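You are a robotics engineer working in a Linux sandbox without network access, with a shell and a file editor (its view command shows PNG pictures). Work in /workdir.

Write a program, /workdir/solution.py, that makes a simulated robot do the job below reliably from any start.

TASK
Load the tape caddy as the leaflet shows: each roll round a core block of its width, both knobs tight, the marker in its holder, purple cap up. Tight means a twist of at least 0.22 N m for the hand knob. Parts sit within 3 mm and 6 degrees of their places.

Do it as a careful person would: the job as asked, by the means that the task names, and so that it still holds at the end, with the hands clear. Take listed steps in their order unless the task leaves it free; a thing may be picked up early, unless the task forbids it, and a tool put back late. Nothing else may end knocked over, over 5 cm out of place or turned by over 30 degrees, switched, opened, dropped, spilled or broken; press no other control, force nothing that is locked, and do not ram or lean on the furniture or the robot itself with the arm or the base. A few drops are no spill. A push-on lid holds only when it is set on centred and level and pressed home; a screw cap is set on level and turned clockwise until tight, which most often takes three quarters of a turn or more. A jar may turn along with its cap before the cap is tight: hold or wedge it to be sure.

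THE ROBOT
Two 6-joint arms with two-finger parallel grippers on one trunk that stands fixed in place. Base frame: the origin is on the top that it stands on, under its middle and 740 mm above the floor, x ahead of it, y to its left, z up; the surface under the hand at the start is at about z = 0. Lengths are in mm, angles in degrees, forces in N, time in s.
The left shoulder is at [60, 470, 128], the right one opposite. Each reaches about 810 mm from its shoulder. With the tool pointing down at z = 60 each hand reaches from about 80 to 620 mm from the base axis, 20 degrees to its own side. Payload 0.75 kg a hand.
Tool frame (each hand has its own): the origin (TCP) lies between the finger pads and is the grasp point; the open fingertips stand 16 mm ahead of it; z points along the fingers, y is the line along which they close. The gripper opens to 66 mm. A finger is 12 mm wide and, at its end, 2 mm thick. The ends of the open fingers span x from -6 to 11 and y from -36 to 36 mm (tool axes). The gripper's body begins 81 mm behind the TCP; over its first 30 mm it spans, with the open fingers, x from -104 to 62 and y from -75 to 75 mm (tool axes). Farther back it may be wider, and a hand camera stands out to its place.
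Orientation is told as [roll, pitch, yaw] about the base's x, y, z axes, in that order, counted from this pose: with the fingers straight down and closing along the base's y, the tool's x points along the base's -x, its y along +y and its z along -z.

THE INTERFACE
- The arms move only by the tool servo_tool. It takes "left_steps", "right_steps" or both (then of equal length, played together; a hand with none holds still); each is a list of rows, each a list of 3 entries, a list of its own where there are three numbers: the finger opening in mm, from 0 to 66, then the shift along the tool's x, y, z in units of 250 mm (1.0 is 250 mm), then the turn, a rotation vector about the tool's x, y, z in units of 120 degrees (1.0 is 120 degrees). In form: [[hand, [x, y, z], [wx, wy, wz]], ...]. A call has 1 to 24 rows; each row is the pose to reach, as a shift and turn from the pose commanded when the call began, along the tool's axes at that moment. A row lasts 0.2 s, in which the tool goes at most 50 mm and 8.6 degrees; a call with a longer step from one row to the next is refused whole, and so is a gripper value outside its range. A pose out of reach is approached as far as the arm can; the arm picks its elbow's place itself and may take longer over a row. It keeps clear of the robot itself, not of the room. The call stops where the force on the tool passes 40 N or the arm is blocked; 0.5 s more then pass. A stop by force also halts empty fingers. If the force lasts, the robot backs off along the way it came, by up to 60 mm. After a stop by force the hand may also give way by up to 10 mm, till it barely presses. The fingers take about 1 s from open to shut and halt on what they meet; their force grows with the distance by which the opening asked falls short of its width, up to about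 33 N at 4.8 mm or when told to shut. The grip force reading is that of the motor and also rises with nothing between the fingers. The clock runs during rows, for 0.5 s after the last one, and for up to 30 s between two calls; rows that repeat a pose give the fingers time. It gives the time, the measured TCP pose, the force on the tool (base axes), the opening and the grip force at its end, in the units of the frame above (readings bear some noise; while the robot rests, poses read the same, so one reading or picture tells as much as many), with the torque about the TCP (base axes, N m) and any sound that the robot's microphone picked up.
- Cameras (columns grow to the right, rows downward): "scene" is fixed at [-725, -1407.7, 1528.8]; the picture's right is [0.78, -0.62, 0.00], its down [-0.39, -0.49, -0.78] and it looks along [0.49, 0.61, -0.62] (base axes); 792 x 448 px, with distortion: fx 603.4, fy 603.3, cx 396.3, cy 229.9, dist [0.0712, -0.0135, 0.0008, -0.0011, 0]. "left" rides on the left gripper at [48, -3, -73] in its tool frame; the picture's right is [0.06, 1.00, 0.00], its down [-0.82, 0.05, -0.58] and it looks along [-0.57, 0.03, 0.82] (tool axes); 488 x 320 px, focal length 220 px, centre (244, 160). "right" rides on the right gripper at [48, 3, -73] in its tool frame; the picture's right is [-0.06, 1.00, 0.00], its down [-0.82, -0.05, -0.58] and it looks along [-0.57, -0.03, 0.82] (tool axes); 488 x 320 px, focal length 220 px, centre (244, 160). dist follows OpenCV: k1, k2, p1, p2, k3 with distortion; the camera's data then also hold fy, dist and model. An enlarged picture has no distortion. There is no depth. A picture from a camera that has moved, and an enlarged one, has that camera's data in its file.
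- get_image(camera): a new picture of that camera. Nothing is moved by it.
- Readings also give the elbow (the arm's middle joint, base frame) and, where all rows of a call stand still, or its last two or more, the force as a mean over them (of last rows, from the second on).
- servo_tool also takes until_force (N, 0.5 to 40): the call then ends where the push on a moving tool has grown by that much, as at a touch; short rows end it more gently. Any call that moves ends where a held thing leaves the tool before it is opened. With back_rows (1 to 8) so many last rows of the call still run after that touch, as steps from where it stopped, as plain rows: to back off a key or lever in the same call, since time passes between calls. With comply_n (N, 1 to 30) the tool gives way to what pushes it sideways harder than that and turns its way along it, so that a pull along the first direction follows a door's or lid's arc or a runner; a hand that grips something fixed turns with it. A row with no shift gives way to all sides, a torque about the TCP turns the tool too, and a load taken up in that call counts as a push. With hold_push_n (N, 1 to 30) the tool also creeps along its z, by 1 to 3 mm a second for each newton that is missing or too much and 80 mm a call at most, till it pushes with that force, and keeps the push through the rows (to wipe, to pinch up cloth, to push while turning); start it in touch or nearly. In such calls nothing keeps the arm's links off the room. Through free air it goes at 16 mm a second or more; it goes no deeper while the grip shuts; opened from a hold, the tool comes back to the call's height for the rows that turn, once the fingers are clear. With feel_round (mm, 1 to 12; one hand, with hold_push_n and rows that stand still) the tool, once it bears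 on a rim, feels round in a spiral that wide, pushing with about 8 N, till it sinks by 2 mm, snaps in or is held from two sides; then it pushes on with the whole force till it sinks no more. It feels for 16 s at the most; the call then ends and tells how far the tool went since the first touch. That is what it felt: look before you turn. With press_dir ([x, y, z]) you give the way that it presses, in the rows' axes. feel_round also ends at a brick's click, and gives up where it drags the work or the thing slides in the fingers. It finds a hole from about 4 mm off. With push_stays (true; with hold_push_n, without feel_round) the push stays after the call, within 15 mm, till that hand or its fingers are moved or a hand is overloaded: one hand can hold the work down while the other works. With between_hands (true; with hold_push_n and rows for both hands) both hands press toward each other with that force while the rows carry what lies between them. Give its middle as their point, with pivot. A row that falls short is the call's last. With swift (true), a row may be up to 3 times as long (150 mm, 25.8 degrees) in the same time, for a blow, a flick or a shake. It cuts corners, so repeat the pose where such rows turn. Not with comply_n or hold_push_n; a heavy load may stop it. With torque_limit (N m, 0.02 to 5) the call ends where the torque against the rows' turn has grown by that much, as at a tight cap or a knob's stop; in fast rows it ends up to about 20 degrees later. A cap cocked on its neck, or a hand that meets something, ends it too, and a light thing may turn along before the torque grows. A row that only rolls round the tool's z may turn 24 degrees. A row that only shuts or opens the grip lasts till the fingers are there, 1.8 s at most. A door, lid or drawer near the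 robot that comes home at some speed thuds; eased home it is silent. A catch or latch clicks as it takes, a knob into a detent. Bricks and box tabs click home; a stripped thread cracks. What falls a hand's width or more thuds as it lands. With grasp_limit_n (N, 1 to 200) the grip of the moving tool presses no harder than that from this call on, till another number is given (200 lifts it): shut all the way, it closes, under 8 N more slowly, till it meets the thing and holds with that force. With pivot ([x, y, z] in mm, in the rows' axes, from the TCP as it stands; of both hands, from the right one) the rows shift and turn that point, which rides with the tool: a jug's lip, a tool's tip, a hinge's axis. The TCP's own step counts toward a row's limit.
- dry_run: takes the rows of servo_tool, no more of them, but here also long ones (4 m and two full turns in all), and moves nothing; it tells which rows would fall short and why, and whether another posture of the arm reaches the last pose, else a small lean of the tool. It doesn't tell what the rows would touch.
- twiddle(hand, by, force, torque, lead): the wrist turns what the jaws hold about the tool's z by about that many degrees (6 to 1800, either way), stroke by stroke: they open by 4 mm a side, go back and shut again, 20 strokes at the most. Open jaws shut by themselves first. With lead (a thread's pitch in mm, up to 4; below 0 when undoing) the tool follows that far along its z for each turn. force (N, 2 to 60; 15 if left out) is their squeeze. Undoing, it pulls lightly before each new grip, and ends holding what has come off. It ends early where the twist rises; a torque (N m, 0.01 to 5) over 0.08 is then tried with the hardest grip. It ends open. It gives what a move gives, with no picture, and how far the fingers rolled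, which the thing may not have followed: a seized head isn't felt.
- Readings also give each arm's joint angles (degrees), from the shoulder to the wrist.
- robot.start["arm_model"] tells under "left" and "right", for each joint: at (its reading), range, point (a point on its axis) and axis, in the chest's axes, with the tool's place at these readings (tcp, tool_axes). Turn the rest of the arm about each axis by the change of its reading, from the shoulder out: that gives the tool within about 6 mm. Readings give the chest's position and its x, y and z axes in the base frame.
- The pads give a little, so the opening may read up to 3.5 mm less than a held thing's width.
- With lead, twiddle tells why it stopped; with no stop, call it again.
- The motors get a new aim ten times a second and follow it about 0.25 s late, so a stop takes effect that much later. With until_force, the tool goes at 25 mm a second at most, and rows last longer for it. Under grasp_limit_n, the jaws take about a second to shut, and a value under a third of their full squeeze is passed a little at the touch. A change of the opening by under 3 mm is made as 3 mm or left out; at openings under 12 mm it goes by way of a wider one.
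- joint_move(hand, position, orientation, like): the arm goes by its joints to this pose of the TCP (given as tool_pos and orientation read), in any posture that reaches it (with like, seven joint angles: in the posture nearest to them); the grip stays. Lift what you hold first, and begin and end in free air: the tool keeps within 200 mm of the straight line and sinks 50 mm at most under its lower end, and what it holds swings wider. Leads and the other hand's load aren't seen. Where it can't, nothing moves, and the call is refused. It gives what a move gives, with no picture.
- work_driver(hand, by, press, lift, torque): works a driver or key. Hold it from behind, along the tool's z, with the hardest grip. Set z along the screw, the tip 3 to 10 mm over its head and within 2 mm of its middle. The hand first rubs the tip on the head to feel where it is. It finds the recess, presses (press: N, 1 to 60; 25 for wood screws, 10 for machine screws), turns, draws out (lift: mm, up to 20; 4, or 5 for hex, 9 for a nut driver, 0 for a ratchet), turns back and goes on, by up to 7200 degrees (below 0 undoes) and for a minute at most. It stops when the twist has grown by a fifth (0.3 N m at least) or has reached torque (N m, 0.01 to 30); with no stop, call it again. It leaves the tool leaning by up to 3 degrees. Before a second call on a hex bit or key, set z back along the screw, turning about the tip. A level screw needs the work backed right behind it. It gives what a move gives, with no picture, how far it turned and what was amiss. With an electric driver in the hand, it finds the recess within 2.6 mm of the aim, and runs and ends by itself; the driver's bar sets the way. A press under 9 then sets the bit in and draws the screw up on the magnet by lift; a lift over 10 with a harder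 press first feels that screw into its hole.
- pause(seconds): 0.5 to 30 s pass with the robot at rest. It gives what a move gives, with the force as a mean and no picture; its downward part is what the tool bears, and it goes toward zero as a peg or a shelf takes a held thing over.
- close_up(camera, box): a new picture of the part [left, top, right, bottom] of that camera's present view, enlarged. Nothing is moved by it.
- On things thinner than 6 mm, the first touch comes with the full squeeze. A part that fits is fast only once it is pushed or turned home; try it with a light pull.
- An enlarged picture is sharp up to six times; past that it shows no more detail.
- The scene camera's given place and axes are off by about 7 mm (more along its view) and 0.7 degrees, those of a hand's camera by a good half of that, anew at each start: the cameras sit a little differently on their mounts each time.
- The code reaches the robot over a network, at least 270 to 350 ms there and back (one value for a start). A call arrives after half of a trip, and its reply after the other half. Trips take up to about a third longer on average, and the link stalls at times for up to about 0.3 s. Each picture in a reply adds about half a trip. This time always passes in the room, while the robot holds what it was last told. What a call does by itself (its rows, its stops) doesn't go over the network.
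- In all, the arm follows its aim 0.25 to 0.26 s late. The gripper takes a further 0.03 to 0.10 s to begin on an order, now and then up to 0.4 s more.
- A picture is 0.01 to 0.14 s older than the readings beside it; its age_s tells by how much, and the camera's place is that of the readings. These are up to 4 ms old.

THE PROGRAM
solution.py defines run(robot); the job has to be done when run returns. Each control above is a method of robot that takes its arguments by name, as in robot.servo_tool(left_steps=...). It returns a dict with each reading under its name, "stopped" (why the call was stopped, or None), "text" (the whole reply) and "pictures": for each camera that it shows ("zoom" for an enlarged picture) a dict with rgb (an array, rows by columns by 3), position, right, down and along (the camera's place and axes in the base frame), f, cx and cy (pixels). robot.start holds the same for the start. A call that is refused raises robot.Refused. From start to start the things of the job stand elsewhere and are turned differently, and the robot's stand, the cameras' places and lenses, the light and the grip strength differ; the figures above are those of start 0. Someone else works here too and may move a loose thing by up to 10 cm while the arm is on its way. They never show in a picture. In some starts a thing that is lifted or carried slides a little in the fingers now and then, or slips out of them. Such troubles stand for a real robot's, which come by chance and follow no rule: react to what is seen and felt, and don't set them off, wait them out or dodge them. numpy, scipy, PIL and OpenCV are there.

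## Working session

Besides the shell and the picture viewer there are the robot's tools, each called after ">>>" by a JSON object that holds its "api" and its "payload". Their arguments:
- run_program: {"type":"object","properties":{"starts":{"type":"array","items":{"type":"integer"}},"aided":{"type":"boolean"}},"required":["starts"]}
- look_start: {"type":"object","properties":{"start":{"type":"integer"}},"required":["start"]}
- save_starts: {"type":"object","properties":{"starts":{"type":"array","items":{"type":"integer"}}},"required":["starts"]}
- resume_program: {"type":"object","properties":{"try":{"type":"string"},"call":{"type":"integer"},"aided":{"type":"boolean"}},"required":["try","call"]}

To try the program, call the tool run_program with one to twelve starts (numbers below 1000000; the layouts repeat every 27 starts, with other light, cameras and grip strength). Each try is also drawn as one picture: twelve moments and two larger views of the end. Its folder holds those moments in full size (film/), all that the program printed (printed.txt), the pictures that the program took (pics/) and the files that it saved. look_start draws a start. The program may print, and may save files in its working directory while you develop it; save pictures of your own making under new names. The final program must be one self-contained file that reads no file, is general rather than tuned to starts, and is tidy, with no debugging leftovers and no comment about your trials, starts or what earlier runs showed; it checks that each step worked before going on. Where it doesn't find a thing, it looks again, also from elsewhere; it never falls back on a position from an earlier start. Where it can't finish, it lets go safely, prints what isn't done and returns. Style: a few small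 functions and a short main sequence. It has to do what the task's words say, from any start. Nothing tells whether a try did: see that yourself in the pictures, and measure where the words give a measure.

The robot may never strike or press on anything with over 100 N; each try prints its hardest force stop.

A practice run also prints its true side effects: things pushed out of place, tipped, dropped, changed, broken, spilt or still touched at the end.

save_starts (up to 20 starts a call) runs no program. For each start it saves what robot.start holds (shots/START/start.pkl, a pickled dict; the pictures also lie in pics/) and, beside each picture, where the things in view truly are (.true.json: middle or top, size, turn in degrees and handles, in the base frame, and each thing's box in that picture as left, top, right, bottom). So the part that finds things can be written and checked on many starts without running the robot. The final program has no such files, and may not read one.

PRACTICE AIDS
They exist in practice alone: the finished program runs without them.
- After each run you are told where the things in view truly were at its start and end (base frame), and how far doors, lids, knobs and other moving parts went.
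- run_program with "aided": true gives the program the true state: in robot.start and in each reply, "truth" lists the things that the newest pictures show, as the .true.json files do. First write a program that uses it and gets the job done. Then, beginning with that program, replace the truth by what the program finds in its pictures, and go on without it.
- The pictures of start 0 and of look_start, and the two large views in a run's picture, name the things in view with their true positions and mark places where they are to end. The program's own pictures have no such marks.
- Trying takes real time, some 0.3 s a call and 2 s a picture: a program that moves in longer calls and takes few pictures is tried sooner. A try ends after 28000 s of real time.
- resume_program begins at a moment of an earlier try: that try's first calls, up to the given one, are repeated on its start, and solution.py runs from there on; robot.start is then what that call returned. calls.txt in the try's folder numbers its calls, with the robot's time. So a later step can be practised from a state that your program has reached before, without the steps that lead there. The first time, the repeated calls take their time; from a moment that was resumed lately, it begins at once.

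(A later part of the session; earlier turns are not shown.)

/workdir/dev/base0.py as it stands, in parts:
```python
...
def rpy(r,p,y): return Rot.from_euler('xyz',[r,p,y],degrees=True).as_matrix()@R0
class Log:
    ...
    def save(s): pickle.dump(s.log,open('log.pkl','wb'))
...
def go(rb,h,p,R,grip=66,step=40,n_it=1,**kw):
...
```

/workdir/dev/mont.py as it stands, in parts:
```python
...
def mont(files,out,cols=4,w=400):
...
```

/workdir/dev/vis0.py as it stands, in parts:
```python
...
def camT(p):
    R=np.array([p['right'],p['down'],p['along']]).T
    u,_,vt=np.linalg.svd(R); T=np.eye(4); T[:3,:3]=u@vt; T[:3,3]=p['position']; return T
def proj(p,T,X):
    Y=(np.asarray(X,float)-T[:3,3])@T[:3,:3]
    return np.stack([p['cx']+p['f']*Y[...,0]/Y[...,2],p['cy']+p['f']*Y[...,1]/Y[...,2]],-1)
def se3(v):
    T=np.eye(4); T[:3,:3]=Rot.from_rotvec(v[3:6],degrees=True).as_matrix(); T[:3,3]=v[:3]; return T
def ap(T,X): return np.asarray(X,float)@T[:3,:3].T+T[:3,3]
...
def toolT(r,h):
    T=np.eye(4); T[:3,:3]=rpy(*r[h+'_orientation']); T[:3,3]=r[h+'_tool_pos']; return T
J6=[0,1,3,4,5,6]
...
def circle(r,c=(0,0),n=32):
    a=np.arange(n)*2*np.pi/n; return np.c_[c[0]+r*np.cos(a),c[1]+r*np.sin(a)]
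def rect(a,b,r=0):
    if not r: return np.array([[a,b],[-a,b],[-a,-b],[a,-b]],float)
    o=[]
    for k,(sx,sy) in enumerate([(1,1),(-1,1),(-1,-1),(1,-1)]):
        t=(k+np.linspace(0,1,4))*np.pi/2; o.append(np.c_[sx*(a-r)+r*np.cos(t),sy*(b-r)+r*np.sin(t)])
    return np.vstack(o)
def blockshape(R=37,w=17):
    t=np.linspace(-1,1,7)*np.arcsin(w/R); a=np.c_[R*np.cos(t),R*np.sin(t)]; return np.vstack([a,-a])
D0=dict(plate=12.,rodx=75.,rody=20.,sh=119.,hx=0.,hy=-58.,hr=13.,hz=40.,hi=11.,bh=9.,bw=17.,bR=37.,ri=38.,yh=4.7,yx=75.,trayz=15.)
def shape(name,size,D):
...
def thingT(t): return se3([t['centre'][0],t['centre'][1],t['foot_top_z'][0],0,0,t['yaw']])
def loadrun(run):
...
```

```bash
cd /workdir; cat >> dev/vis0.py <<'EOF'
def edges(S,Rg,c,ds=6.):
    X=[];Tn=[]
    def seg(a,b):
        L=np.linalg.norm(b-a); n=max(1,int(round(L/ds))); t=(np.arange(n)+.5)/n
        X.append(a+t[:,None]*(b-a)); Tn.append(np.tile((b-a)/L,(n,1)))
    for o,z0,z1 in S:
        e=np.roll(o,-1,0)-o; nr=np.c_[e[:,1],-e[:,0]]; face=((c[:2]-o)*nr).sum(1)>0
        small=np.ptp(o,axis=0).max()<18
        for i in range(len(o)):
            a,b=o[i],o[(i+1)%len(o)]
            if not(small and (i%2 or face[i])): seg(np.r_[a,z1],np.r_[b,z1])
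            if face[i] and not small: seg(np.r_[a,z0],np.r_[b,z0])
            if face[i]!=face[i-1]: seg(np.r_[a,z0],np.r_[a,z1])
    for o,z in Rg:
        for i in range(len(o)): seg(np.r_[o[i],z],np.r_[o[(i+1)%len(o)],z])
    return np.vstack(X),np.vstack(Tn)
def hidden(X,c,world):
    h=np.zeros(len(X),bool)
    for T,S in world:
        Ti=np.linalg.inv(T); x=ap(Ti,X); cc=ap(Ti,c)
        for o,z0,z1 in S:
            e=np.roll(o,-1,0)-o; n=np.c_[e[:,1],-e[:,0],0*e[:,0]]; n/=np.linalg.norm(n,axis=1)[:,None]
            d=(n[:,:2]*o).sum(1); n=np.vstack([n,[0,0,1],[0,0,-1]]); d=np.r_[d,z1,-z0]-0.7
            a=x@n.T-d; b=(cc-x)@n.T
            with np.errstate(all='ignore'): t=-a/b
            lo=np.where(b<0,t,0).max(1); hi=np.where(b>0,t,1).min(1)
            h|=lo<hi
    return h
def prep(p):
    im=np.sqrt(p['rgb'].astype(np.float32)+10); p['im']=cv2.GaussianBlur(im,(0,0),0.7)
    g=cv2.GaussianBlur(p['rgb'].max(2),(0,0),1); m=(g<70).astype(np.uint8); m=cv2.morphologyEx(m,cv2.MORPH_OPEN,np.ones((3,3),np.uint8))
    n,l=cv2.connectedComponents(m); keep=np.isin(l,[x for x in np.unique(l[-1]) if x]); keep[:int(p['cy']-p['f']*.22)]=0
    p['mask']=cv2.dilate(keep.astype(np.uint8),np.ones((9,9),np.uint8))>0
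def profiles(p,T,X,Tn,rng):
    u=proj(p,T,X); t=proj(p,T,X+Tn*.1)-u; t/=np.linalg.norm(t,axis=1)[:,None]+1e-9; n=np.c_[t[:,1],-t[:,0]]
    s=np.arange(-rng-1,rng+1.01,.5); pts=(u[:,None]+s[None,:,None]*n[:,None]).astype(np.float32)
    pr=sum(cv2.remap(p['im'],pts+np.float32(k*t[:,None]),None,cv2.INTER_LINEAR,borderMode=cv2.BORDER_REPLICATE) for k in(-1.5,0,1.5))/3
    g=np.linalg.norm(pr[:,2:]-pr[:,:-2],axis=2); return u,n,s[1:-1],g
def inview(p,T,X):
    u=proj(p,T,X); H,W=p['mask'].shape; ok=((X-T[:3,3])@T[:3,2]>20)&(u[:,0]>2)&(u[:,0]<W-3)&(u[:,1]>2)&(u[:,1]<H-3)
    ok[ok]=~p['mask'][u[ok,1].astype(int),u[ok,0].astype(int)]; return ok
def measure(p,T,X,Tn,rng):
    u,n,s,g=profiles(p,T,X,Tn,rng)
    pk=(g[:,1:-1]>=g[:,2:])&(g[:,1:-1]>g[:,:-2]); sc=np.where(pk,np.minimum(g[:,1:-1],1.5)*np.exp(-.5*(s[1:-1]/(rng*.7))**2),0)
    k=sc.argmax(1)+1; i=np.arange(len(u)); a,b,c=g[i,k-1],g[i,k],g[i,k+1]
    off=s[k]+.5*.5*(a-c)/np.minimum(a-2*b+c,-1e-6); w=np.clip((b-.12)/.4,0,1)*(sc.max(1)>0)
    return u+n*np.clip(off,-rng,rng)[:,None],n,w
def samples(p,T,things,D):
    world=[(thingT(t),)+shape(t['name'],t['size'],D) for t in things]; X=[];Tn=[];I=[]
    for k,(B,S,Rg) in enumerate(world):
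        x,t=edges(S,Rg,ap(np.linalg.inv(B),T[:3,3])); X.append(ap(B,x)); Tn.append(t@B[:3,:3].T); I+=[k]*len(x)
    X=np.vstack(X);Tn=np.vstack(Tn);I=np.array(I); ok=inview(p,T,X); X,Tn,I=X[ok],Tn[ok],I[ok]
    ok=~hidden(X,T[:3,3],[w[:2] for w in world]); return X[ok],Tn[ok],I[ok]
def coarse(p,T,X,Tn,span=26,rolls=np.arange(-6,6.1,1)):
    im=cv2.GaussianBlur(p['im'],(0,0),1.5); gx=cv2.Sobel(im,-1,1,0)/8; gy=cv2.Sobel(im,-1,0,1)/8
    G=np.stack([np.minimum(np.linalg.norm(gx*np.cos(a)+gy*np.sin(a),axis=2),.25) for a in np.arange(12)*np.pi/12]); G-=G.mean(0)*.7; G[:,p['mask']]=0
    best=(-1e9,None); H,W=p['mask'].shape; X=X[::2];Tn=Tn[::2]; a=np.degrees(np.arange(-span,span+1,2.5)/220)
    for r in rolls:
      for ax in a:
        for ay in a:
            T2=T@se3([0,0,0,ax,ay,r]); u=proj(p,T2,X); t=proj(p,T2,X+Tn)-u; k=np.round(np.arctan2(-t[:,0],t[:,1])/np.pi*12).astype(int)%12
            s=G[k,np.clip(u[:,1],0,H-1).astype(int),np.clip(u[:,0],0,W-1).astype(int)].sum()
            if s>best[0]: best=(s,T2)
    return best[1]
def fitcam(p,T,things,D,rngs=(8,5,3,2)):
    for rng in rngs:
        X,Tn,I=samples(p,T,things,D)
        for it in range(2):
            m,n,w=measure(p,T,X,Tn,rng)
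            f=lambda v:np.r_[w*((proj(p,T@se3(v),X)-m)*n).sum(1),v[:3]/10]
            s=least_squares(f,np.zeros(6),loss='cauchy',f_scale=rng/4); T=T@se3(s.x)
    return T,np.median(np.abs(s.fun[:-3][w>.5])),len(X)
def draw(p,T,X,k=2):
    im=cv2.resize(p['rgb'][:,:,::-1],None,fx=k,fy=k,interpolation=cv2.INTER_CUBIC)
    for u in proj(p,T,X): cv2.circle(im,(int((u[0]+.5)*k-.5+.5),int((u[1]+.5)*k-.5+.5)),1,(0,255,0),-1)
    return im
EOF
cat > dev/a1.py <<'EOF'
import sys; sys.path.insert(0,'dev')
from vis0 import *; from mont import mont
np.set_printoptions(precision=2,suppress=True,linewidth=170)
log,pics=loadrun(sys.argv[1]); am=log[0][2]['arm_model']
things={}
for n,k,r in log:
    for t in r.get('truth',[]): things[t['name'],tuple(t['centre'])]=t
things=list(things.values()); ims=[]; out=[]
for p in pics:
    h=p['hand']; prep(p); T0=camT(p); X,Tn,I=samples(p,T0,things,D0)
    if len(X)<100: continue
    T=coarse(p,T0,X,Tn); T,e,n=fitcam(p,T,things,D0)
    print(p['i'],h,np.array(p['read'][h+'_joint angles'])[J6],'dp',T[:3,3]-T0[:3,3],'dR',Rot.from_matrix(T[:3,:3]@T0[:3,:3].T).as_rotvec(degrees=True),round(e,2),n)
    ims.append(draw(p,T,samples(p,T,things,D0)[0])); out.append((p['i'],T,e))
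pickle.dump(out,open(sys.argv[1]+'/cams.pkl','wb'))
mont([ims[i] for i in(1,7,10,20,26,29)],'tmp/m.png',2,800)
EOF
time python3 dev/a1.py runs/004_start0
```

```text
4 right [ 41.5 -18.3  95.3   0.  102.9  41.7] dp [2.58 5.81 8.8 ] dR [-3.39  1.54  1.96] 0.44 877
7 right [ 30.5  -2.9  79.6   0.  103.3  30.3] dp [-5.77 -2.77  1.8 ] dR [-1.72  0.22  2.2 ] 0.5 925
10 right [ 23.4  14.4  64.9   0.  101.2  23.4] dp [-10.23   1.82   4.17] dR [-2.31 -0.56  2.14] 0.53 466
13 right [23.6 13.1 78.3  0.  88.2 68.5] dp [-11.17  -0.6    2.41] dR [-1.87 -0.45  2.05] 0.52 428
16 right [ 22.5  -8.7 104.9   0.   83.6 112.3] dp [-6.48 -2.13  4.1 ] dR [-0.25  1.09  2.19] 0.41 427
19 right [37.3  2.  98.8  0.  79.1 37.1] dp [-0.91 -9.02  0.02] dR [-1.29  0.2   2.1 ] 0.49 581
22 right [48.3  1.  84.8 -0.1 94.8  3.3] dp [ 8.18 -4.15  9.5 ] dR [-1.95  1.55  1.94] 0.58 1016
25 right [50.5 19.4 62.4  0.  97.6 50.6] dp [ 3.05 -3.71  1.89] dR [-2.45  1.17  2.1 ] 0.48 702
28 right [49.9 30.1 52.7  0.  97.8 50. ] dp [ 6.26 -3.15  1.43] dR [-2.47  1.86  1.8 ] 0.48 518
31 right [49.9 29.7 52.8  0.3 97.9  4.4] dp [ 8.72 -9.13  1.14] dR [-1.2   1.17  2.37] 0.57 692
34 right [ 49.9  29.3  53.    0.   97.4 -40.1] dp [12.18 -5.79 -1.67] dR [-0.88  1.61  2.28] 0.49 1037
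37 right [49.9 29.3 52.6  0.  97.9 95. ] dp [-6.72 -2.98  4.94] dR [-1.73  0.79  2.32] 0.5 746
40 right [ 49.9  29.3  52.7   0.   97.7 140. ] dp [-3.06  3.17 -1.72] dR [-2.44  1.08  2.08] 0.53 815
43 right [55.5 12.6 79.   0.  88.4 55.5] dp [ 1.44 -5.19  0.73] dR [-2.47  0.73  2.23] 0.59 758
46 right [69.1 18.  70.9  0.  91.1 69. ] dp [ 3.26 -9.01  0.04] dR [-2.1   0.78  2.23] 0.44 707
49 right [69.2 20.  83.6  0.  76.5 69.1] dp [ 1.78 -6.81  2.91] dR [-2.15  1.23  1.6 ] 0.37 380
52 right [69.2 20.  83.7  0.  76.6  9. ] dp [  9.56 -11.35  -2.28] dR [-1.04  0.69  2.12] 0.47 496
55 right [ 49.  -12.7 100.3   0.1  93.   49. ] dp [ 2.15 -1.18  6.17] dR [-2.82  1.25  2.05] 0.49 872
58 right [ 26.1 -38.8 118.8   0.3  99.6  26.2] dp [-0.65 -4.39  5.35] dR [-1.33  1.24  2.15] 0.46 765
61 left [ 41.8 -18.5  95.2  -0.2 103.1  41.7] dp [-0.25  2.01 -0.55] dR [ 2.14 -0.54  0.95] 0.26 809
64 left [ 30.5  -3.   79.7  -0.2 103.4  30.4] dp [-0.61 -4.47 -1.16] dR [ 3.12 -0.26  1.13] 0.35 641
67 left [ 23.3  14.2  65.1   0.5 100.9  23.1] dp [1.94 4.88 0.7 ] dR [1.45 0.55 0.69] 0.31 362
70 left [23.6 13.2 78.1 -0.1 88.5 68.5] dp [-1.84  0.57 -1.62] dR [1.86 0.4  0.55] 0.18 317
73 left [ 22.5  -9.1 105.   -0.1  83.7 112.6] dp [-1.69 -2.68 -2.38] dR [1.86 0.56 0.51] 0.2 285
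76 left [37.1  2.  98.7  0.1 79.2 36.9] dp [-1.06 -0.09 -1.87] dR [ 2.6  -0.68  0.49] 0.29 437
79 left [48.6  0.7 85.2 -0.3 94.4  3.5] dp [ 4.56  1.77 -0.23] dR [ 1.93 -0.64  0.83] 0.47 903
82 left [50.4 19.8 62.3  0.2 98.  50.4] dp [ 2.24 -0.27 -2.92] dR [ 2.38 -0.29  1.05] 0.41 611
85 left [50.  29.8 52.4  0.  97.9 49.8] dp [ 5.89 -1.62 -2.59] dR [2.64 0.69 1.06] 0.46 454
88 left [49.8 29.8 52.9  0.  97.5  4.6] dp [ 1.95  2.85 -2.51] dR [ 1.75 -1.05  0.74] 0.51 563
91 left [ 49.8  29.8  53.   -0.2  97.8 -40.2] dp [ 4.06  3.91 -2.87] dR [ 1.07 -1.2   0.72] 0.44 1066
94 left [49.8 29.7 52.6  0.3 97.7 94.5] dp [-3.99 -1.76 -3.44] dR [ 2.04 -0.51  0.54] 0.44 648
97 left [ 50.   29.5  52.7  -0.2  97.6 140. ] dp [ 0.35 -3.35 -0.69] dR [1.33 0.21 1.07] 0.32 661
100 left [55.7 12.4 78.8  0.  88.4 55.5] dp [-1.5   0.9  -4.36] dR [ 2.31 -1.1   0.4 ] 0.41 676
103 left [69.3 17.8 71.6 -0.1 90.7 69.1] dp [ 0.29  1.93 -2.77] dR [ 1.86 -0.77  0.36] 0.45 659
106 left [69.1 20.2 83.8  0.2 76.5 69. ] dp [-1.6  -0.2  -1.53] dR [ 1.76 -0.35  0.65] 0.29 395
109 left [69.1 20.2 83.9  0.  76.4  9.2] dp [ 2.33  5.53 -8.09] dR [ 0.32 -1.6   0.34] 0.46 601
112 left [ 48.9 -13.1  99.7   0.4  93.3  49. ] dp [-0.09 -3.08 -2.08] dR [ 3.12 -0.81  0.67] 0.36 754
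115 left [ 26.3 -38.5 118.9   0.   99.6  26.1] dp [-0.08  2.11  0.54] dR [ 2.36 -0.07  0.93] 0.2 550
118 right [ 66.5  17.8  72.9 -42.6  73.3  73.3] dp [-3.65 -7.6  -5.67] dR [-3.1  -1.04  0.23] 0.29 119
real	0m23.970s
user	0m23.634s
sys	0m0.528s
```

View /workdir/tmp/m.png

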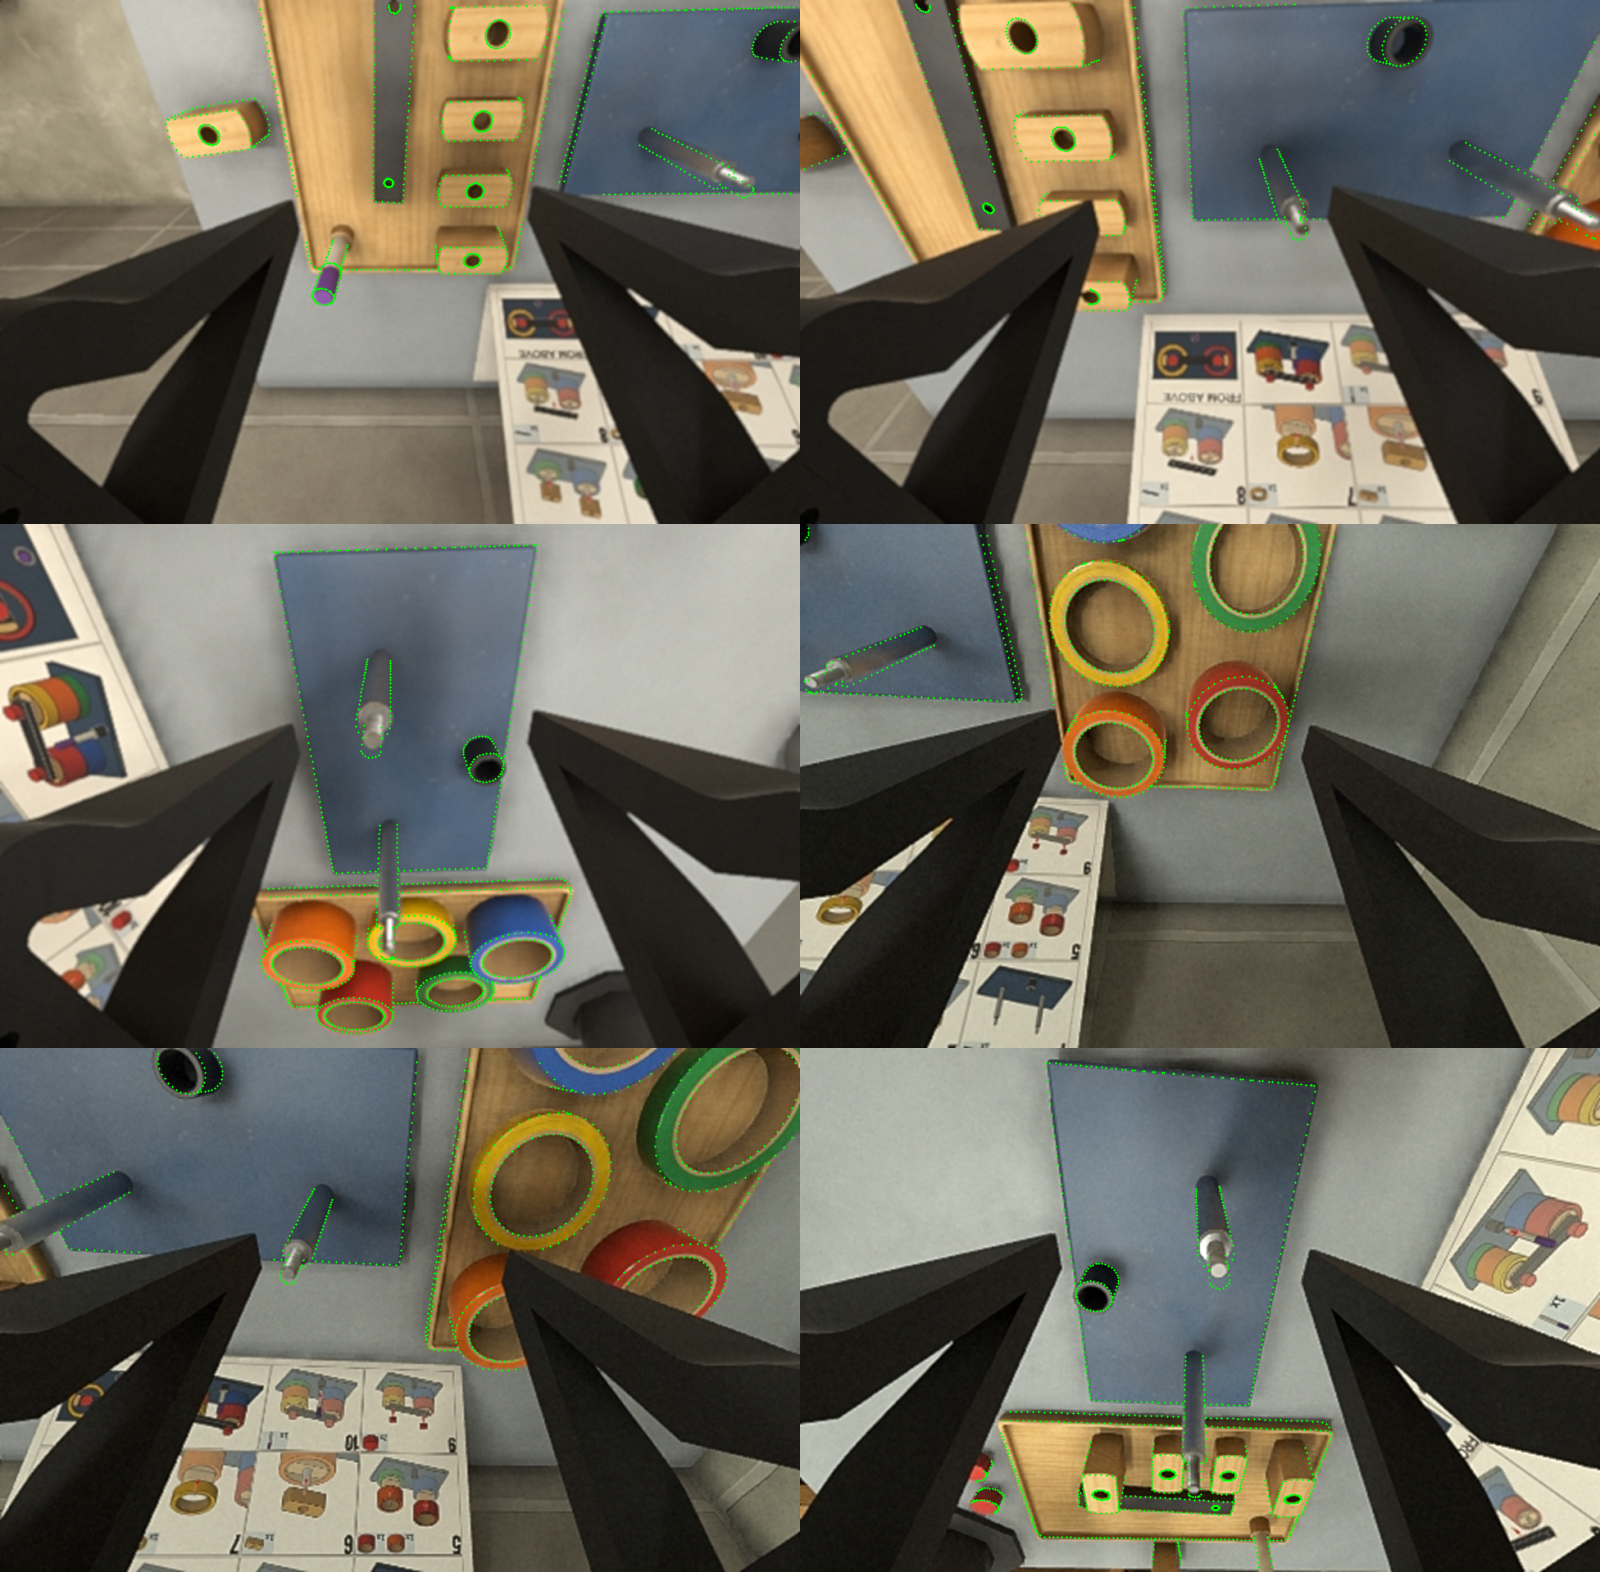

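```bash
cd /workdir; cat > dev/e2.py <<'EOF'
def run(robot):
    rb=Log(robot)
    rs=np.random.RandomState(1)
    try:
        go(rb,'left',[300,330,280],rpy(0,0,0))
        for h,sg in(('right',-1),('left',1)):
            for (x,y,z,yaw) in [(280,300,230,0),(380,300,200,0),(450,330,200,30),(450,260,170,-45),(350,350,170,90),(330,240,150,0),(420,240,120,0),(300,200,180,45),(380,160,200,-90),(380,90,220,-90),(400,80,190,-90),(400,80,190,-60),(400,80,190,-120),(400,80,190,0),(340,60,200,0),(340,60,200,-45),(340,30,140,0),(260,0,200,0),(220,0,120,0),(300,300,160,-90),(300,400,200,90),(200,330,200,90),(200,330,250,-90),(250,330,280,0)]:
                go(rb,h,[x,sg*y,z],rpy(0,0,sg*yaw),n_it=1)
                r=rb.close_up(camera=h,box=[0,0,488,276])
        print(r['text'])
        r=rb.close_up(camera=h,box=[0,0,488,320]); print(r['text'],{k:v for k,v in r['pictures']['zoom'].items() if k!='rgb'})
    finally: rb.save()
EOF
cat dev/base0.py dev/e2.py > solution.py
```

```text
(no output)
```

>>> {"api": "run_program", "payload": {"starts": [0,4], "aided": true}}

```text
start 0: the program ran to its end; ended at 146 s after 98 calls; force stops 0; side effects: none; picture: runs/005_start0/film.png
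truly, at the start (base frame, mm): caddy base middle [378.0, 0.0, 72.0], turned -90.0 degrees; thick core block middle [382.0, -480.0, 25.0], turned 97.0 degrees; blue court tape middle [263.0, 240.0, 31.0], turned -90.0 degrees; thin core block middle [446.0, -235.0, 19.0], turned -90.0 degrees; green court tape middle [320.0, 360.0, 19.0], turned -90.0 degrees; thick core block middle [310.0, -235.0, 31.0], turned -90.0 degrees; red court tape middle [453.0, 360.0, 31.0], turned -90.0 degrees; thick core block middle [514.0, -235.0, 31.0], turned -90.0 degrees; orange court tape middle [493.0, 240.0, 31.0], turned -90.0 degrees; thin core block middle [378.0, -235.0, 19.0], turned -90.0 degrees; yellow court tape middle [378.0, 240.0, 19.0], turned -90.0 degrees; carrying yoke middle [366.0, -318.0, 13.0], turned -4.0 degrees; chalk marker middle [508.0, -380.0, 65.0], turned -90.0 degrees; hand knob middle [155.0, -257.0, 11.0], turned 79.0 degrees; parts tray middle [378.0, -300.0, 13.0], turned -90.0 degrees; parts tray middle [378.0, 300.0, 8.0], turned -90.0 degrees
truly, at the end (base frame, mm): caddy base middle [378.0, 0.0, 72.0], turned -90.0 degrees; thick core block middle [382.0, -480.0, 25.0], turned 97.0 degrees; blue court tape middle [263.0, 240.0, 31.0], turned -90.0 degrees; thin core block middle [446.0, -235.0, 19.0], turned -90.0 degrees; green court tape middle [320.0, 360.0, 19.0], turned -90.0 degrees; thick core block middle [310.0, -235.0, 31.0], turned -90.0 degrees; red court tape middle [453.0, 360.0, 31.0], turned -90.0 degrees; thick core block middle [514.0, -235.0, 31.0], turned -90.0 degrees; orange court tape middle [493.0, 240.0, 31.0], turned -90.0 degrees; thin core block middle [378.0, -235.0, 19.0], turned -90.0 degrees;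 yellow court tape middle [378.0, 240.0, 19.0], turned -90.0 degrees; carrying yoke middle [366.0, -318.0, 13.0], turned -4.0 degrees; chalk marker middle [508.0, -380.0, 65.0], turned -90.0 degrees; hand knob middle [155.0, -257.0, 11.0], turned 79.0 degrees; parts tray middle [378.0, 300.0, 8.0], turned -90.0 degrees; parts tray middle [378.0, -300.0, 13.0], turned -90.0 degrees
.9 err [-0.6  0.1 -4.7] [-0.6  0.1  0. ] [2.7, 10.6, 0.0] None
right t 57.8 err [0.3 0.  2.1] [ 1.4  0.2 -0.2] [4.6, 4.2, 0.9] None
right t 63.8 err [-3.5 -1.6 -3. ] [0.1 0.6 0.1] [0.6, -0.2, -2.4] None
right t 66.0 err [3.8 2.3 4.3] [ 0.5 -1.  -0. ] [3.2, 2.4, 1.2] None
right t 68.4 err [  0.   -2.3 -38.9] [ -1.    0.6 140.4] [-1.9, 0.3, -3.8] None
right t 73.3 err [ 0.2 -1.5  2.9] [ 0.4 -0.2 -0.7] [-2.5, -1.8, -3.2] None
left t 75.1 err [ 0.1 -0.2 -1. ] [0.  0.3 0. ] [4.0, -3.1, 2.4] None
left t 77.2 err [-6.9  1.6  3.5] [-0.1  0.2  0. ] [-4.5, 2.3, -0.4] None
left t 79.4 err [ 1.4 -2.3 -1.1] [-0.2 -0.5 -0.5] [-6.3, 2.3, -2.5] None
left t 83.0 err [1.4 3.3 0.1] [0.1 0.2 1. ] [-6.3, 4.1, -2.2] None
left t 87.8 err [ 2.8 -5.2 -1.8] [ 0.   0.2 -1.2] [6.2, -3.6, 1.4] None
left t 91.7 err [-0.5  6.2  0.9] [ 0.1 -0.3  1.1] [-4.9, 4.2, -2.4] None
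left t 93.7 err [-2.4 -3.3  2.2] [ 0.2 -0.1 -0.4] [-6.2, 3.8, -1.8] None
left t 96.4 err [ 4.8 -0.4 -5.8] [ 0.1  0.1 -0. ] [5.2, -4.9, 1.1] None
left t 101.2 err [-3.1  1.4  3.4] [-0.1 -0.2  0. ] [-4.7, 4.8, -1.5] None
left t 103.0 err [0.7 1.3 0.1] [-0.  -0.2 -0.3] [-7.7, 8.9, -5.2] None
left t 104.6 err [ 0.   1.  -0.5] [0.4 0.3 0.4] [-8.2, 8.0, -3.4] None
left t 106.9 err [ 1.5 -1.  -0.1] [-0.1 -0.  -0.5] [-1.7, 1.9, 0.2] None
left t 109.9 err [ 1.2 -2.9  0.9] [-0.3 -0.1  0.9] [1.5, -2.3, 1.2] None
left t 114.4 err [-0.6 -0.9 -8. ] [ 0.6  0.7 -0.9] [7.9, -10.7, 4.3] None
left t 116.3 err [-1.4  0.  -2. ] [ 0.4  0.2 -0. ] [7.4, -10.4, 3.6] None
left t 118.9 err [-0.5  0.2 -1.4] [ 0.1 -0.1  0.5] [2.3, -4.2, -0.5] None
left t 121.6 err [ 3.5  0.8 14.9] [-1.3 -1.  -0. ] [-2.2, 5.1, -0.7] None
left t 123.6 err [-1.5 -1.  -7.7] [ 0.7 -0.  -0.6] [-2.4, 6.3, -4.5] None
left t 125.6 err [ 2.1  0.5 -4.7] [0.8 0.2 0.2] [3.2, -10.5, 0.4] None
left t 129.4 err [-3.9 -2.4  1.9] [-1.5 -0.   0.6] [4.6, -2.9, 1.1] None
left t 135.4 err [-1.9  2.  -5.3] [-0.2  1.  -0.9] [1.0, -0.8, -4.5] None
left t 137.7 err [ 4.5 -1.3  4.4] [-0.3 -1.3  0.3] [3.5, -3.7, 1.2] None
left t 140.1 err [  0.8   1.1 -39.6] [   0.9    0.6 -140.3] [-0.2, -0.2, -3.6] None
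left t 145.0 err [-0.2  1.3  1.7] [-0.4 -0.5  0.5] [-3.5, 2.0, -4.0] None
1.00 times; it has an f, cx and cy of its own
1.00 times; it has an f, cx and cy of its own {'position': array([202.6, 329.3, 353.8]), 'right': array([-0.066 ,  0.9979, -0.0054]), 'down': array([0.8133, 0.0569, 0.579 ]), 'along': array([ 0.5781,  0.0339, -0.8153]), 'f': 220.3, 'cx': 244.0, 'cy': 160.0, 'age_s': 0.077}

start 4: the program ran to its end; ended at 148 s after 98 calls; force stops 0; side effects: none; picture: runs/005_start4/film.png
truly, at the start (base frame, mm): caddy base middle [385.0, 11.0, 72.0], turned -93.0 degrees; thick core block middle [251.0, -246.0, 31.0], turned 88.0 degrees; blue court tape middle [263.0, 240.0, 31.0], turned -90.0 degrees; thin core block middle [446.0, -235.0, 19.0], turned -90.0 degrees; green court tape middle [320.0, 360.0, 19.0], turned -90.0 degrees; thick core block middle [310.0, -235.0, 31.0], turned -90.0 degrees; red court tape middle [453.0, 360.0, 31.0], turned -90.0 degrees; thick core block middle [514.0, -235.0, 31.0], turned -90.0 degrees; orange court tape middle [493.0, 240.0, 31.0], turned -90.0 degrees; thin core block middle [378.0, -235.0, 19.0], turned -90.0 degrees; yellow court tape middle [378.0, 240.0, 19.0], turned -90.0 degrees; carrying yoke middle [348.0, -318.0, 13.0], turned 0.0 degrees; chalk marker middle [508.0, -380.0, 65.0], turned -90.0 degrees; hand knob middle [258.0, -380.0, 17.0], turned -90.0 degrees; hand knob middle [195.0, -462.0, 11.0], turned -17.0 degrees; parts tray middle [378.0, 300.0, 8.0], turned -90.0 degrees
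truly, at the end (base frame, mm): caddy base middle [385.0, 11.0, 72.0], turned -93.0 degrees; thick core block middle [251.0, -246.0, 31.0], turned 88.0 degrees; blue court tape middle [263.0, 240.0, 31.0], turned -90.0 degrees; thin core block middle [446.0, -235.0, 19.0], turned -90.0 degrees; green court tape middle [320.0, 360.0, 19.0], turned -90.0 degrees; thick core block middle [310.0, -235.0, 31.0], turned -90.0 degrees; red court tape middle [453.0, 360.0, 31.0], turned -90.0 degrees; thick core block middle [514.0, -235.0, 31.0], turned -90.0 degrees; orange court tape middle [493.0, 240.0, 31.0], turned -90.0 degrees; thin core block middle [378.0, -235.0, 19.0], turned -90.0 degrees; yellow court tape middle [378.0, 240.0, 19.0], turned -90.0 degrees; carrying yoke middle [348.0, -318.0, 13.0], turned 0.0 degrees; chalk marker middle [508.0, -380.0, 65.0], turned -90.0 degrees; hand knob middle [258.0, -380.0, 17.0], turned -90.0 degrees; hand knob middle [195.0, -462.0, 11.0], turned -17.0 degrees; parts tray middle [378.0, -300.0, 13.0], turned -90.0 degrees
4.0 err [ 4.1  1.6 -6.6] [-1.3  0.3 -0.2] [2.4, 8.2, 0.9] None
right t 57.9 err [ 1.5 -1.  -1.5] [ 1.4 -0.2 -0. ] [4.7, 4.0, -0.1] None
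right t 63.9 err [-4.7  1.  -3.4] [0.3 0.7 0. ] [1.3, -0.2, -3.4] None
right t 65.9 err [ 0.6 -0.5  3.1] [ 0.3 -0.8  0.2] [2.8, 2.3, 0.8] None
right t 71.9 err [-0.2 -2.6 -2.5] [-0.4  0.  -0.8] [-1.6, -1.8, -2.9] None
right t 75.7 err [-0.8  2.2  1.5] [-0.   0.2  1. ] [-3.1, -1.5, -3.5] None
left t 77.6 err [-0.2  2.9  0.8] [0.  0.3 0. ] [3.8, -3.0, 1.7] None
left t 79.6 err [-3.6  0.7  1.1] [-0.1  0.2  0. ] [-3.0, 2.4, -0.5] None
left t 81.8 err [-0.4 -0.4 -1.7] [-0.2 -0.5 -0.3] [-6.3, 3.2, -3.3] None
left t 85.2 err [1.8 0.7 2.2] [-0.   0.4  0.5] [-4.7, 3.7, -2.6] None
left t 90.0 err [ 0.7 -3.2 -2.6] [ 0.2  0.1 -0.6] [4.9, -1.5, 0.8] None
left t 93.8 err [0.  3.3 0.7] [ 0.1 -0.5  0.3] [-4.1, 3.1, -1.6] None
left t 95.9 err [-0.5 -2.9  1.7] [0. 0. 0.] [-6.0, 3.3, -0.7] None
left t 98.6 err [ 4.5 -0.1 -3.9] [0.4 0.3 0. ] [4.6, -4.8, 0.7] None
left t 103.4 err [-3.3  2.2  1.8] [-0.3 -0.2  0.1] [-3.9, 3.7, -1.7] None
left t 105.2 err [ 1.8 -2.4  1.8] [ 0.1 -0.2 -0.1] [-5.8, 8.1, -5.2] None
left t 106.9 err [-1.1  0.6  0.7] [ 0.3 -0.1  0.2] [-5.6, 5.6, -2.2] None
left t 109.1 err [-0.3 -0.4  0.1] [-0.4  0.2 -0.5] [3.3, -3.4, 2.9] None
left t 112.1 err [ 0.8  1.7 -0.2] [0.3 0.1 0.5] [-5.0, 4.9, -2.1] None
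left t 116.6 err [ 0.9  0.6 -0.7] [ 0.   0.  -0.1] [-0.9, 1.9, -0.8] None
left t 118.4 err [ -0.1  -5.  -10.4] [ 1.   0.6 -0.4] [7.3, -10.8, 3.3] None
left t 121.0 err [-0.3  2.5  0.1] [-0.2 -0.1  0.4] [6.2, -10.4, 2.6] None
left t 123.6 err [ 1.8  3.1 13.6] [-1.  -0.7 -0. ] [-2.7, 5.5, -0.6] None
left t 125.7 err [-2.7 -1.3 -5.5] [ 0.3 -0.3 -0.2] [-2.8, 7.9, -3.1] None
left t 127.7 err [ 3.8 -0.8 -7.9] [1.  0.1 0.2] [3.8, -10.2, 0.6] None
left t 131.5 err [ 0.  -1.6  1.8] [-1.6  0.1  0.3] [4.1, -3.4, 0.3] None
left t 137.6 err [-5.   1.6 -2. ] [-0.2  0.9 -0.7] [-0.1, -0.4, -2.7] None
left t 139.6 err [ 5.6 -1.1  6.1] [-0.1 -0.9  0.4] [2.8, -2.5, 1.9] None
left t 142.0 err [  1.8   1.6 -39.7] [   0.9    0.5 -140.3] [-0.5, 0.5, -3.4] None
left t 146.8 err [-1.7  0.5  1.1] [-0.1 -0.1  0.8] [-2.3, 1.4, -2.9] None
1.00 times; it has an f, cx and cy of its own
1.00 times; it has an f, cx and cy of its own {'position': array([201.1, 328.2, 353.5]), 'right': array([-0.0743,  0.9972, -0.0021]), 'down': array([0.815 , 0.0619, 0.5762]), 'along': array([ 0.5748,  0.041 , -0.8173]), 'f': 220.3, 'cx': 244.0, 'cy': 160.0, 'age_s': 0.017}
```

```bash
cd /workdir; for r in runs/005_start0 runs/005_start4; do python3 dev/a1.py $r > /dev/null & done; wait
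cat > dev/a2.py <<'EOF'
import sys; sys.path.insert(0,'dev')
import vis0
from vis0 import *; from mont import mont
np.set_printoptions(precision=2,suppress=True,linewidth=170)
D=dict(D0,rodz=143.,px=140.,py=80.,tx=125.,ty=180.,yl=97.,yw=16.,dro=0.,rr=8.,ox=0.,oy=0.,dbz=0.,drz=0.,dyz=0.); del D['hi']
def shape(name,size,D):
    if name=='caddy base':
        S=[(rect(D['px'],D['py']),0,D['plate'])]
        for s in(-1,1):
            c=(s*D['rodx'],D['rody']); S+=[(circle(D['rr'],c),D['plate'],D['sh']),(circle(4,c),D['sh'],D['rodz'])]
        c=(D['hx'],D['hy']); S.append((circle(D['hr'],c),D['plate'],D['hz'])); return S,[]
    if 'block' in name: return [(blockshape(D['bR'],D['bw']),0,size[2]+D['dbz'])],[(circle(D['bh']),size[2]+D['dbz'])]
    if 'tape' in name: return [(circle(size[0]/2+D['dro'],n=48),0,size[2]+D['drz'])],[(circle(D['ri'],n=48),size[2]+D['drz'])]
    if 'yoke' in name: return [(rect(D['yl'],D['yw']),0,14+D['dyz'])],[(circle(D['yh'],(s*D['yx'],0)),14+D['dyz']) for s in(-1,1)]
    if 'knob' in name: return [(circle(16.3),6,21)],[]
    if 'marker' in name: return [(circle(8.5),20,78),(circle(10),78,118)],[]
    if 'tray' in name: return [(rect(D['tx'],D['ty'],12),0,D['trayz']-3)],[]
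vis0.shape=shape
P=[]
for run in sys.argv[1:]:
    log,pics=loadrun(run); cams={i:T for i,T,e in pickle.load(open(run+'/cams.pkl','rb'))}
    things={}
    for n,k,r in log:
        for t in r.get('truth',[]): things[t['name'],tuple(t['centre'])]=t
    for p in pics:
        if p['i'] in cams and abs(p['read'][p['hand']+'_orientation'][1])<5: p['T']=cams[p['i']]; p['things']=list(things.values()); p['run']=run; p['am']=log[0][2]['arm_model']; prep(p); P.append(p)
keys=[k for k in D if k not in('ox','oy')]
def allpts(p,T,D):
    X=[];Tn=[]
    for t in p['things']:
        B=thingT(t); x,tn=edges(*shape(t['name'],t['size'],D),ap(np.linalg.inv(B),T[:3,3])); X.append(ap(B,x)); Tn.append(tn@B[:3,:3].T)
    return np.vstack(X),np.vstack(Tn)
dep={'caddy':['plate','rodx','rody','sh','hx','hy','hr','hz','rodz','px','py','rr'],'block':['bh','bw','bR','dbz'],'tape':['ri','dro','drz'],'yoke':['yh','yx','yl','yw','dyz'],'tray':['tx','ty','trayz']}
for it,rng in enumerate((6,4,3,2,2)):
    H=np.eye(len(keys))*.1; g=np.zeros(len(keys)); st=[]
    for p in P:
        T=p['T']; X=[];Tn=[];dX=[]
        for t in p['things']:
            B=thingT(t); c=ap(np.linalg.inv(B),T[:3,3]); x,tn=edges(*shape(t['name'],t['size'],D),c); d=np.zeros((len(x),3,len(keys)))
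            for kk,ks in dep.items():
                if kk in t['name']:
                    for k in ks:
                        x2,_=edges(*shape(t['name'],t['size'],{**D,k:D[k]+1e-5}),c)
                        if len(x2)==len(x): d[:,:,keys.index(k)]=(x2-x)@B[:3,:3].T/1e-5
            X.append(ap(B,x));Tn.append(tn@B[:3,:3].T);dX.append(d)
        X=np.vstack(X);Tn=np.vstack(Tn);dX=np.vstack(dX); ok=inview(p,T,X); X,Tn,dX=X[ok],Tn[ok],dX[ok]
        ok=~hidden(X,T[:3,3],[(thingT(t),shape(t['name'],t['size'],D)[0]) for t in p['things']]); X,Tn,dX=X[ok],Tn[ok],dX[ok]
        m,n,w=measure(p,T,X,Tn,rng); f=lambda T,X:((proj(p,T,X)-m)*n).sum(1); r=f(T,X)
        Jc=np.array([(f(T@se3(np.eye(6)[k]*1e-3),X)-r)/1e-3 for k in range(6)]).T
        Jx=np.array([(f(T,X+np.eye(3)[k]*1e-3)-r)/1e-3 for k in range(3)]).T; Jd=np.einsum('ni,nik->nk',Jx,dX)
        w=w*w/(1+(r/(rng/3))**2); A=Jc.T@(w[:,None]*Jc)+np.eye(6)*1e-3; Bm=Jc.T@(w[:,None]*Jd); a=Jc.T@(w*r)
        H+=Jd.T@(w[:,None]*Jd)-Bm.T@np.linalg.solve(A,Bm); g+=Jd.T@(w*r)-Bm.T@np.linalg.solve(A,a); st.append((A,Bm,a)); p['info']=A; p['e']=np.median(np.abs(r[w>.1]))
    d=-np.linalg.solve(H,g)
    for k,x in zip(keys,d): D[k]+=x
    for p,(A,Bm,a) in zip(P,st): p['T']=p['T']@se3(-np.linalg.solve(A,a+Bm@d))
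    print(np.mean([p['e'] for p in P]))
print({k:round(float(v),2) for k,v in D.items()})
pickle.dump([{k:v for k,v in p.items() if k not in('im','mask','rgb')} for p in P],open('tmp/poses.pkl','wb'))
mont([draw(P[i],P[i]['T'],samples(P[i],P[i]['T'],P[i]['things'],D)[0]) for i in(44,48,54,68)],'tmp/m.png',2,800)
EOF
time python3 dev/a2.py runs/004_start0 runs/005_start0 runs/005_start4
```

```text
Traceback (most recent call last):
  File "/workdir/dev/a1.py", line 10, in <module>
    h=p['hand']; prep(p); T0=camT(p); X,Tn,I=samples(p,T0,things,D0)
                                             ~~~~~~~^^^^^^^^^^^^^^^^
  File "/workdir/dev/vis0.py", line 118, in samples
    world=[(thingT(t),)+shape(t['name'],t['size'],D) for t in things]; X=[];Tn=[];I=[]
           ~~~~~~~~~~~~^~~~~~~~~~~~~~~~~~~~~~~~~~~~~
TypeError: can only concatenate tuple (not "NoneType") to tuple
Traceback (most recent call last):
  File "/workdir/dev/a2.py", line 21, in <module>
    log,pics=loadrun(run); cams={i:T for i,T,e in pickle.load(open(run+'/cams.pkl','rb'))}
                                                              ~~~~^^^^^^^^^^^^^^^^^^^^^^
FileNotFoundError: [Errno 2] No such file or directory: 'runs/005_start0/cams.pkl'

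real	0m0.958s
user	0m1.098s
sys	0m0.076s
```

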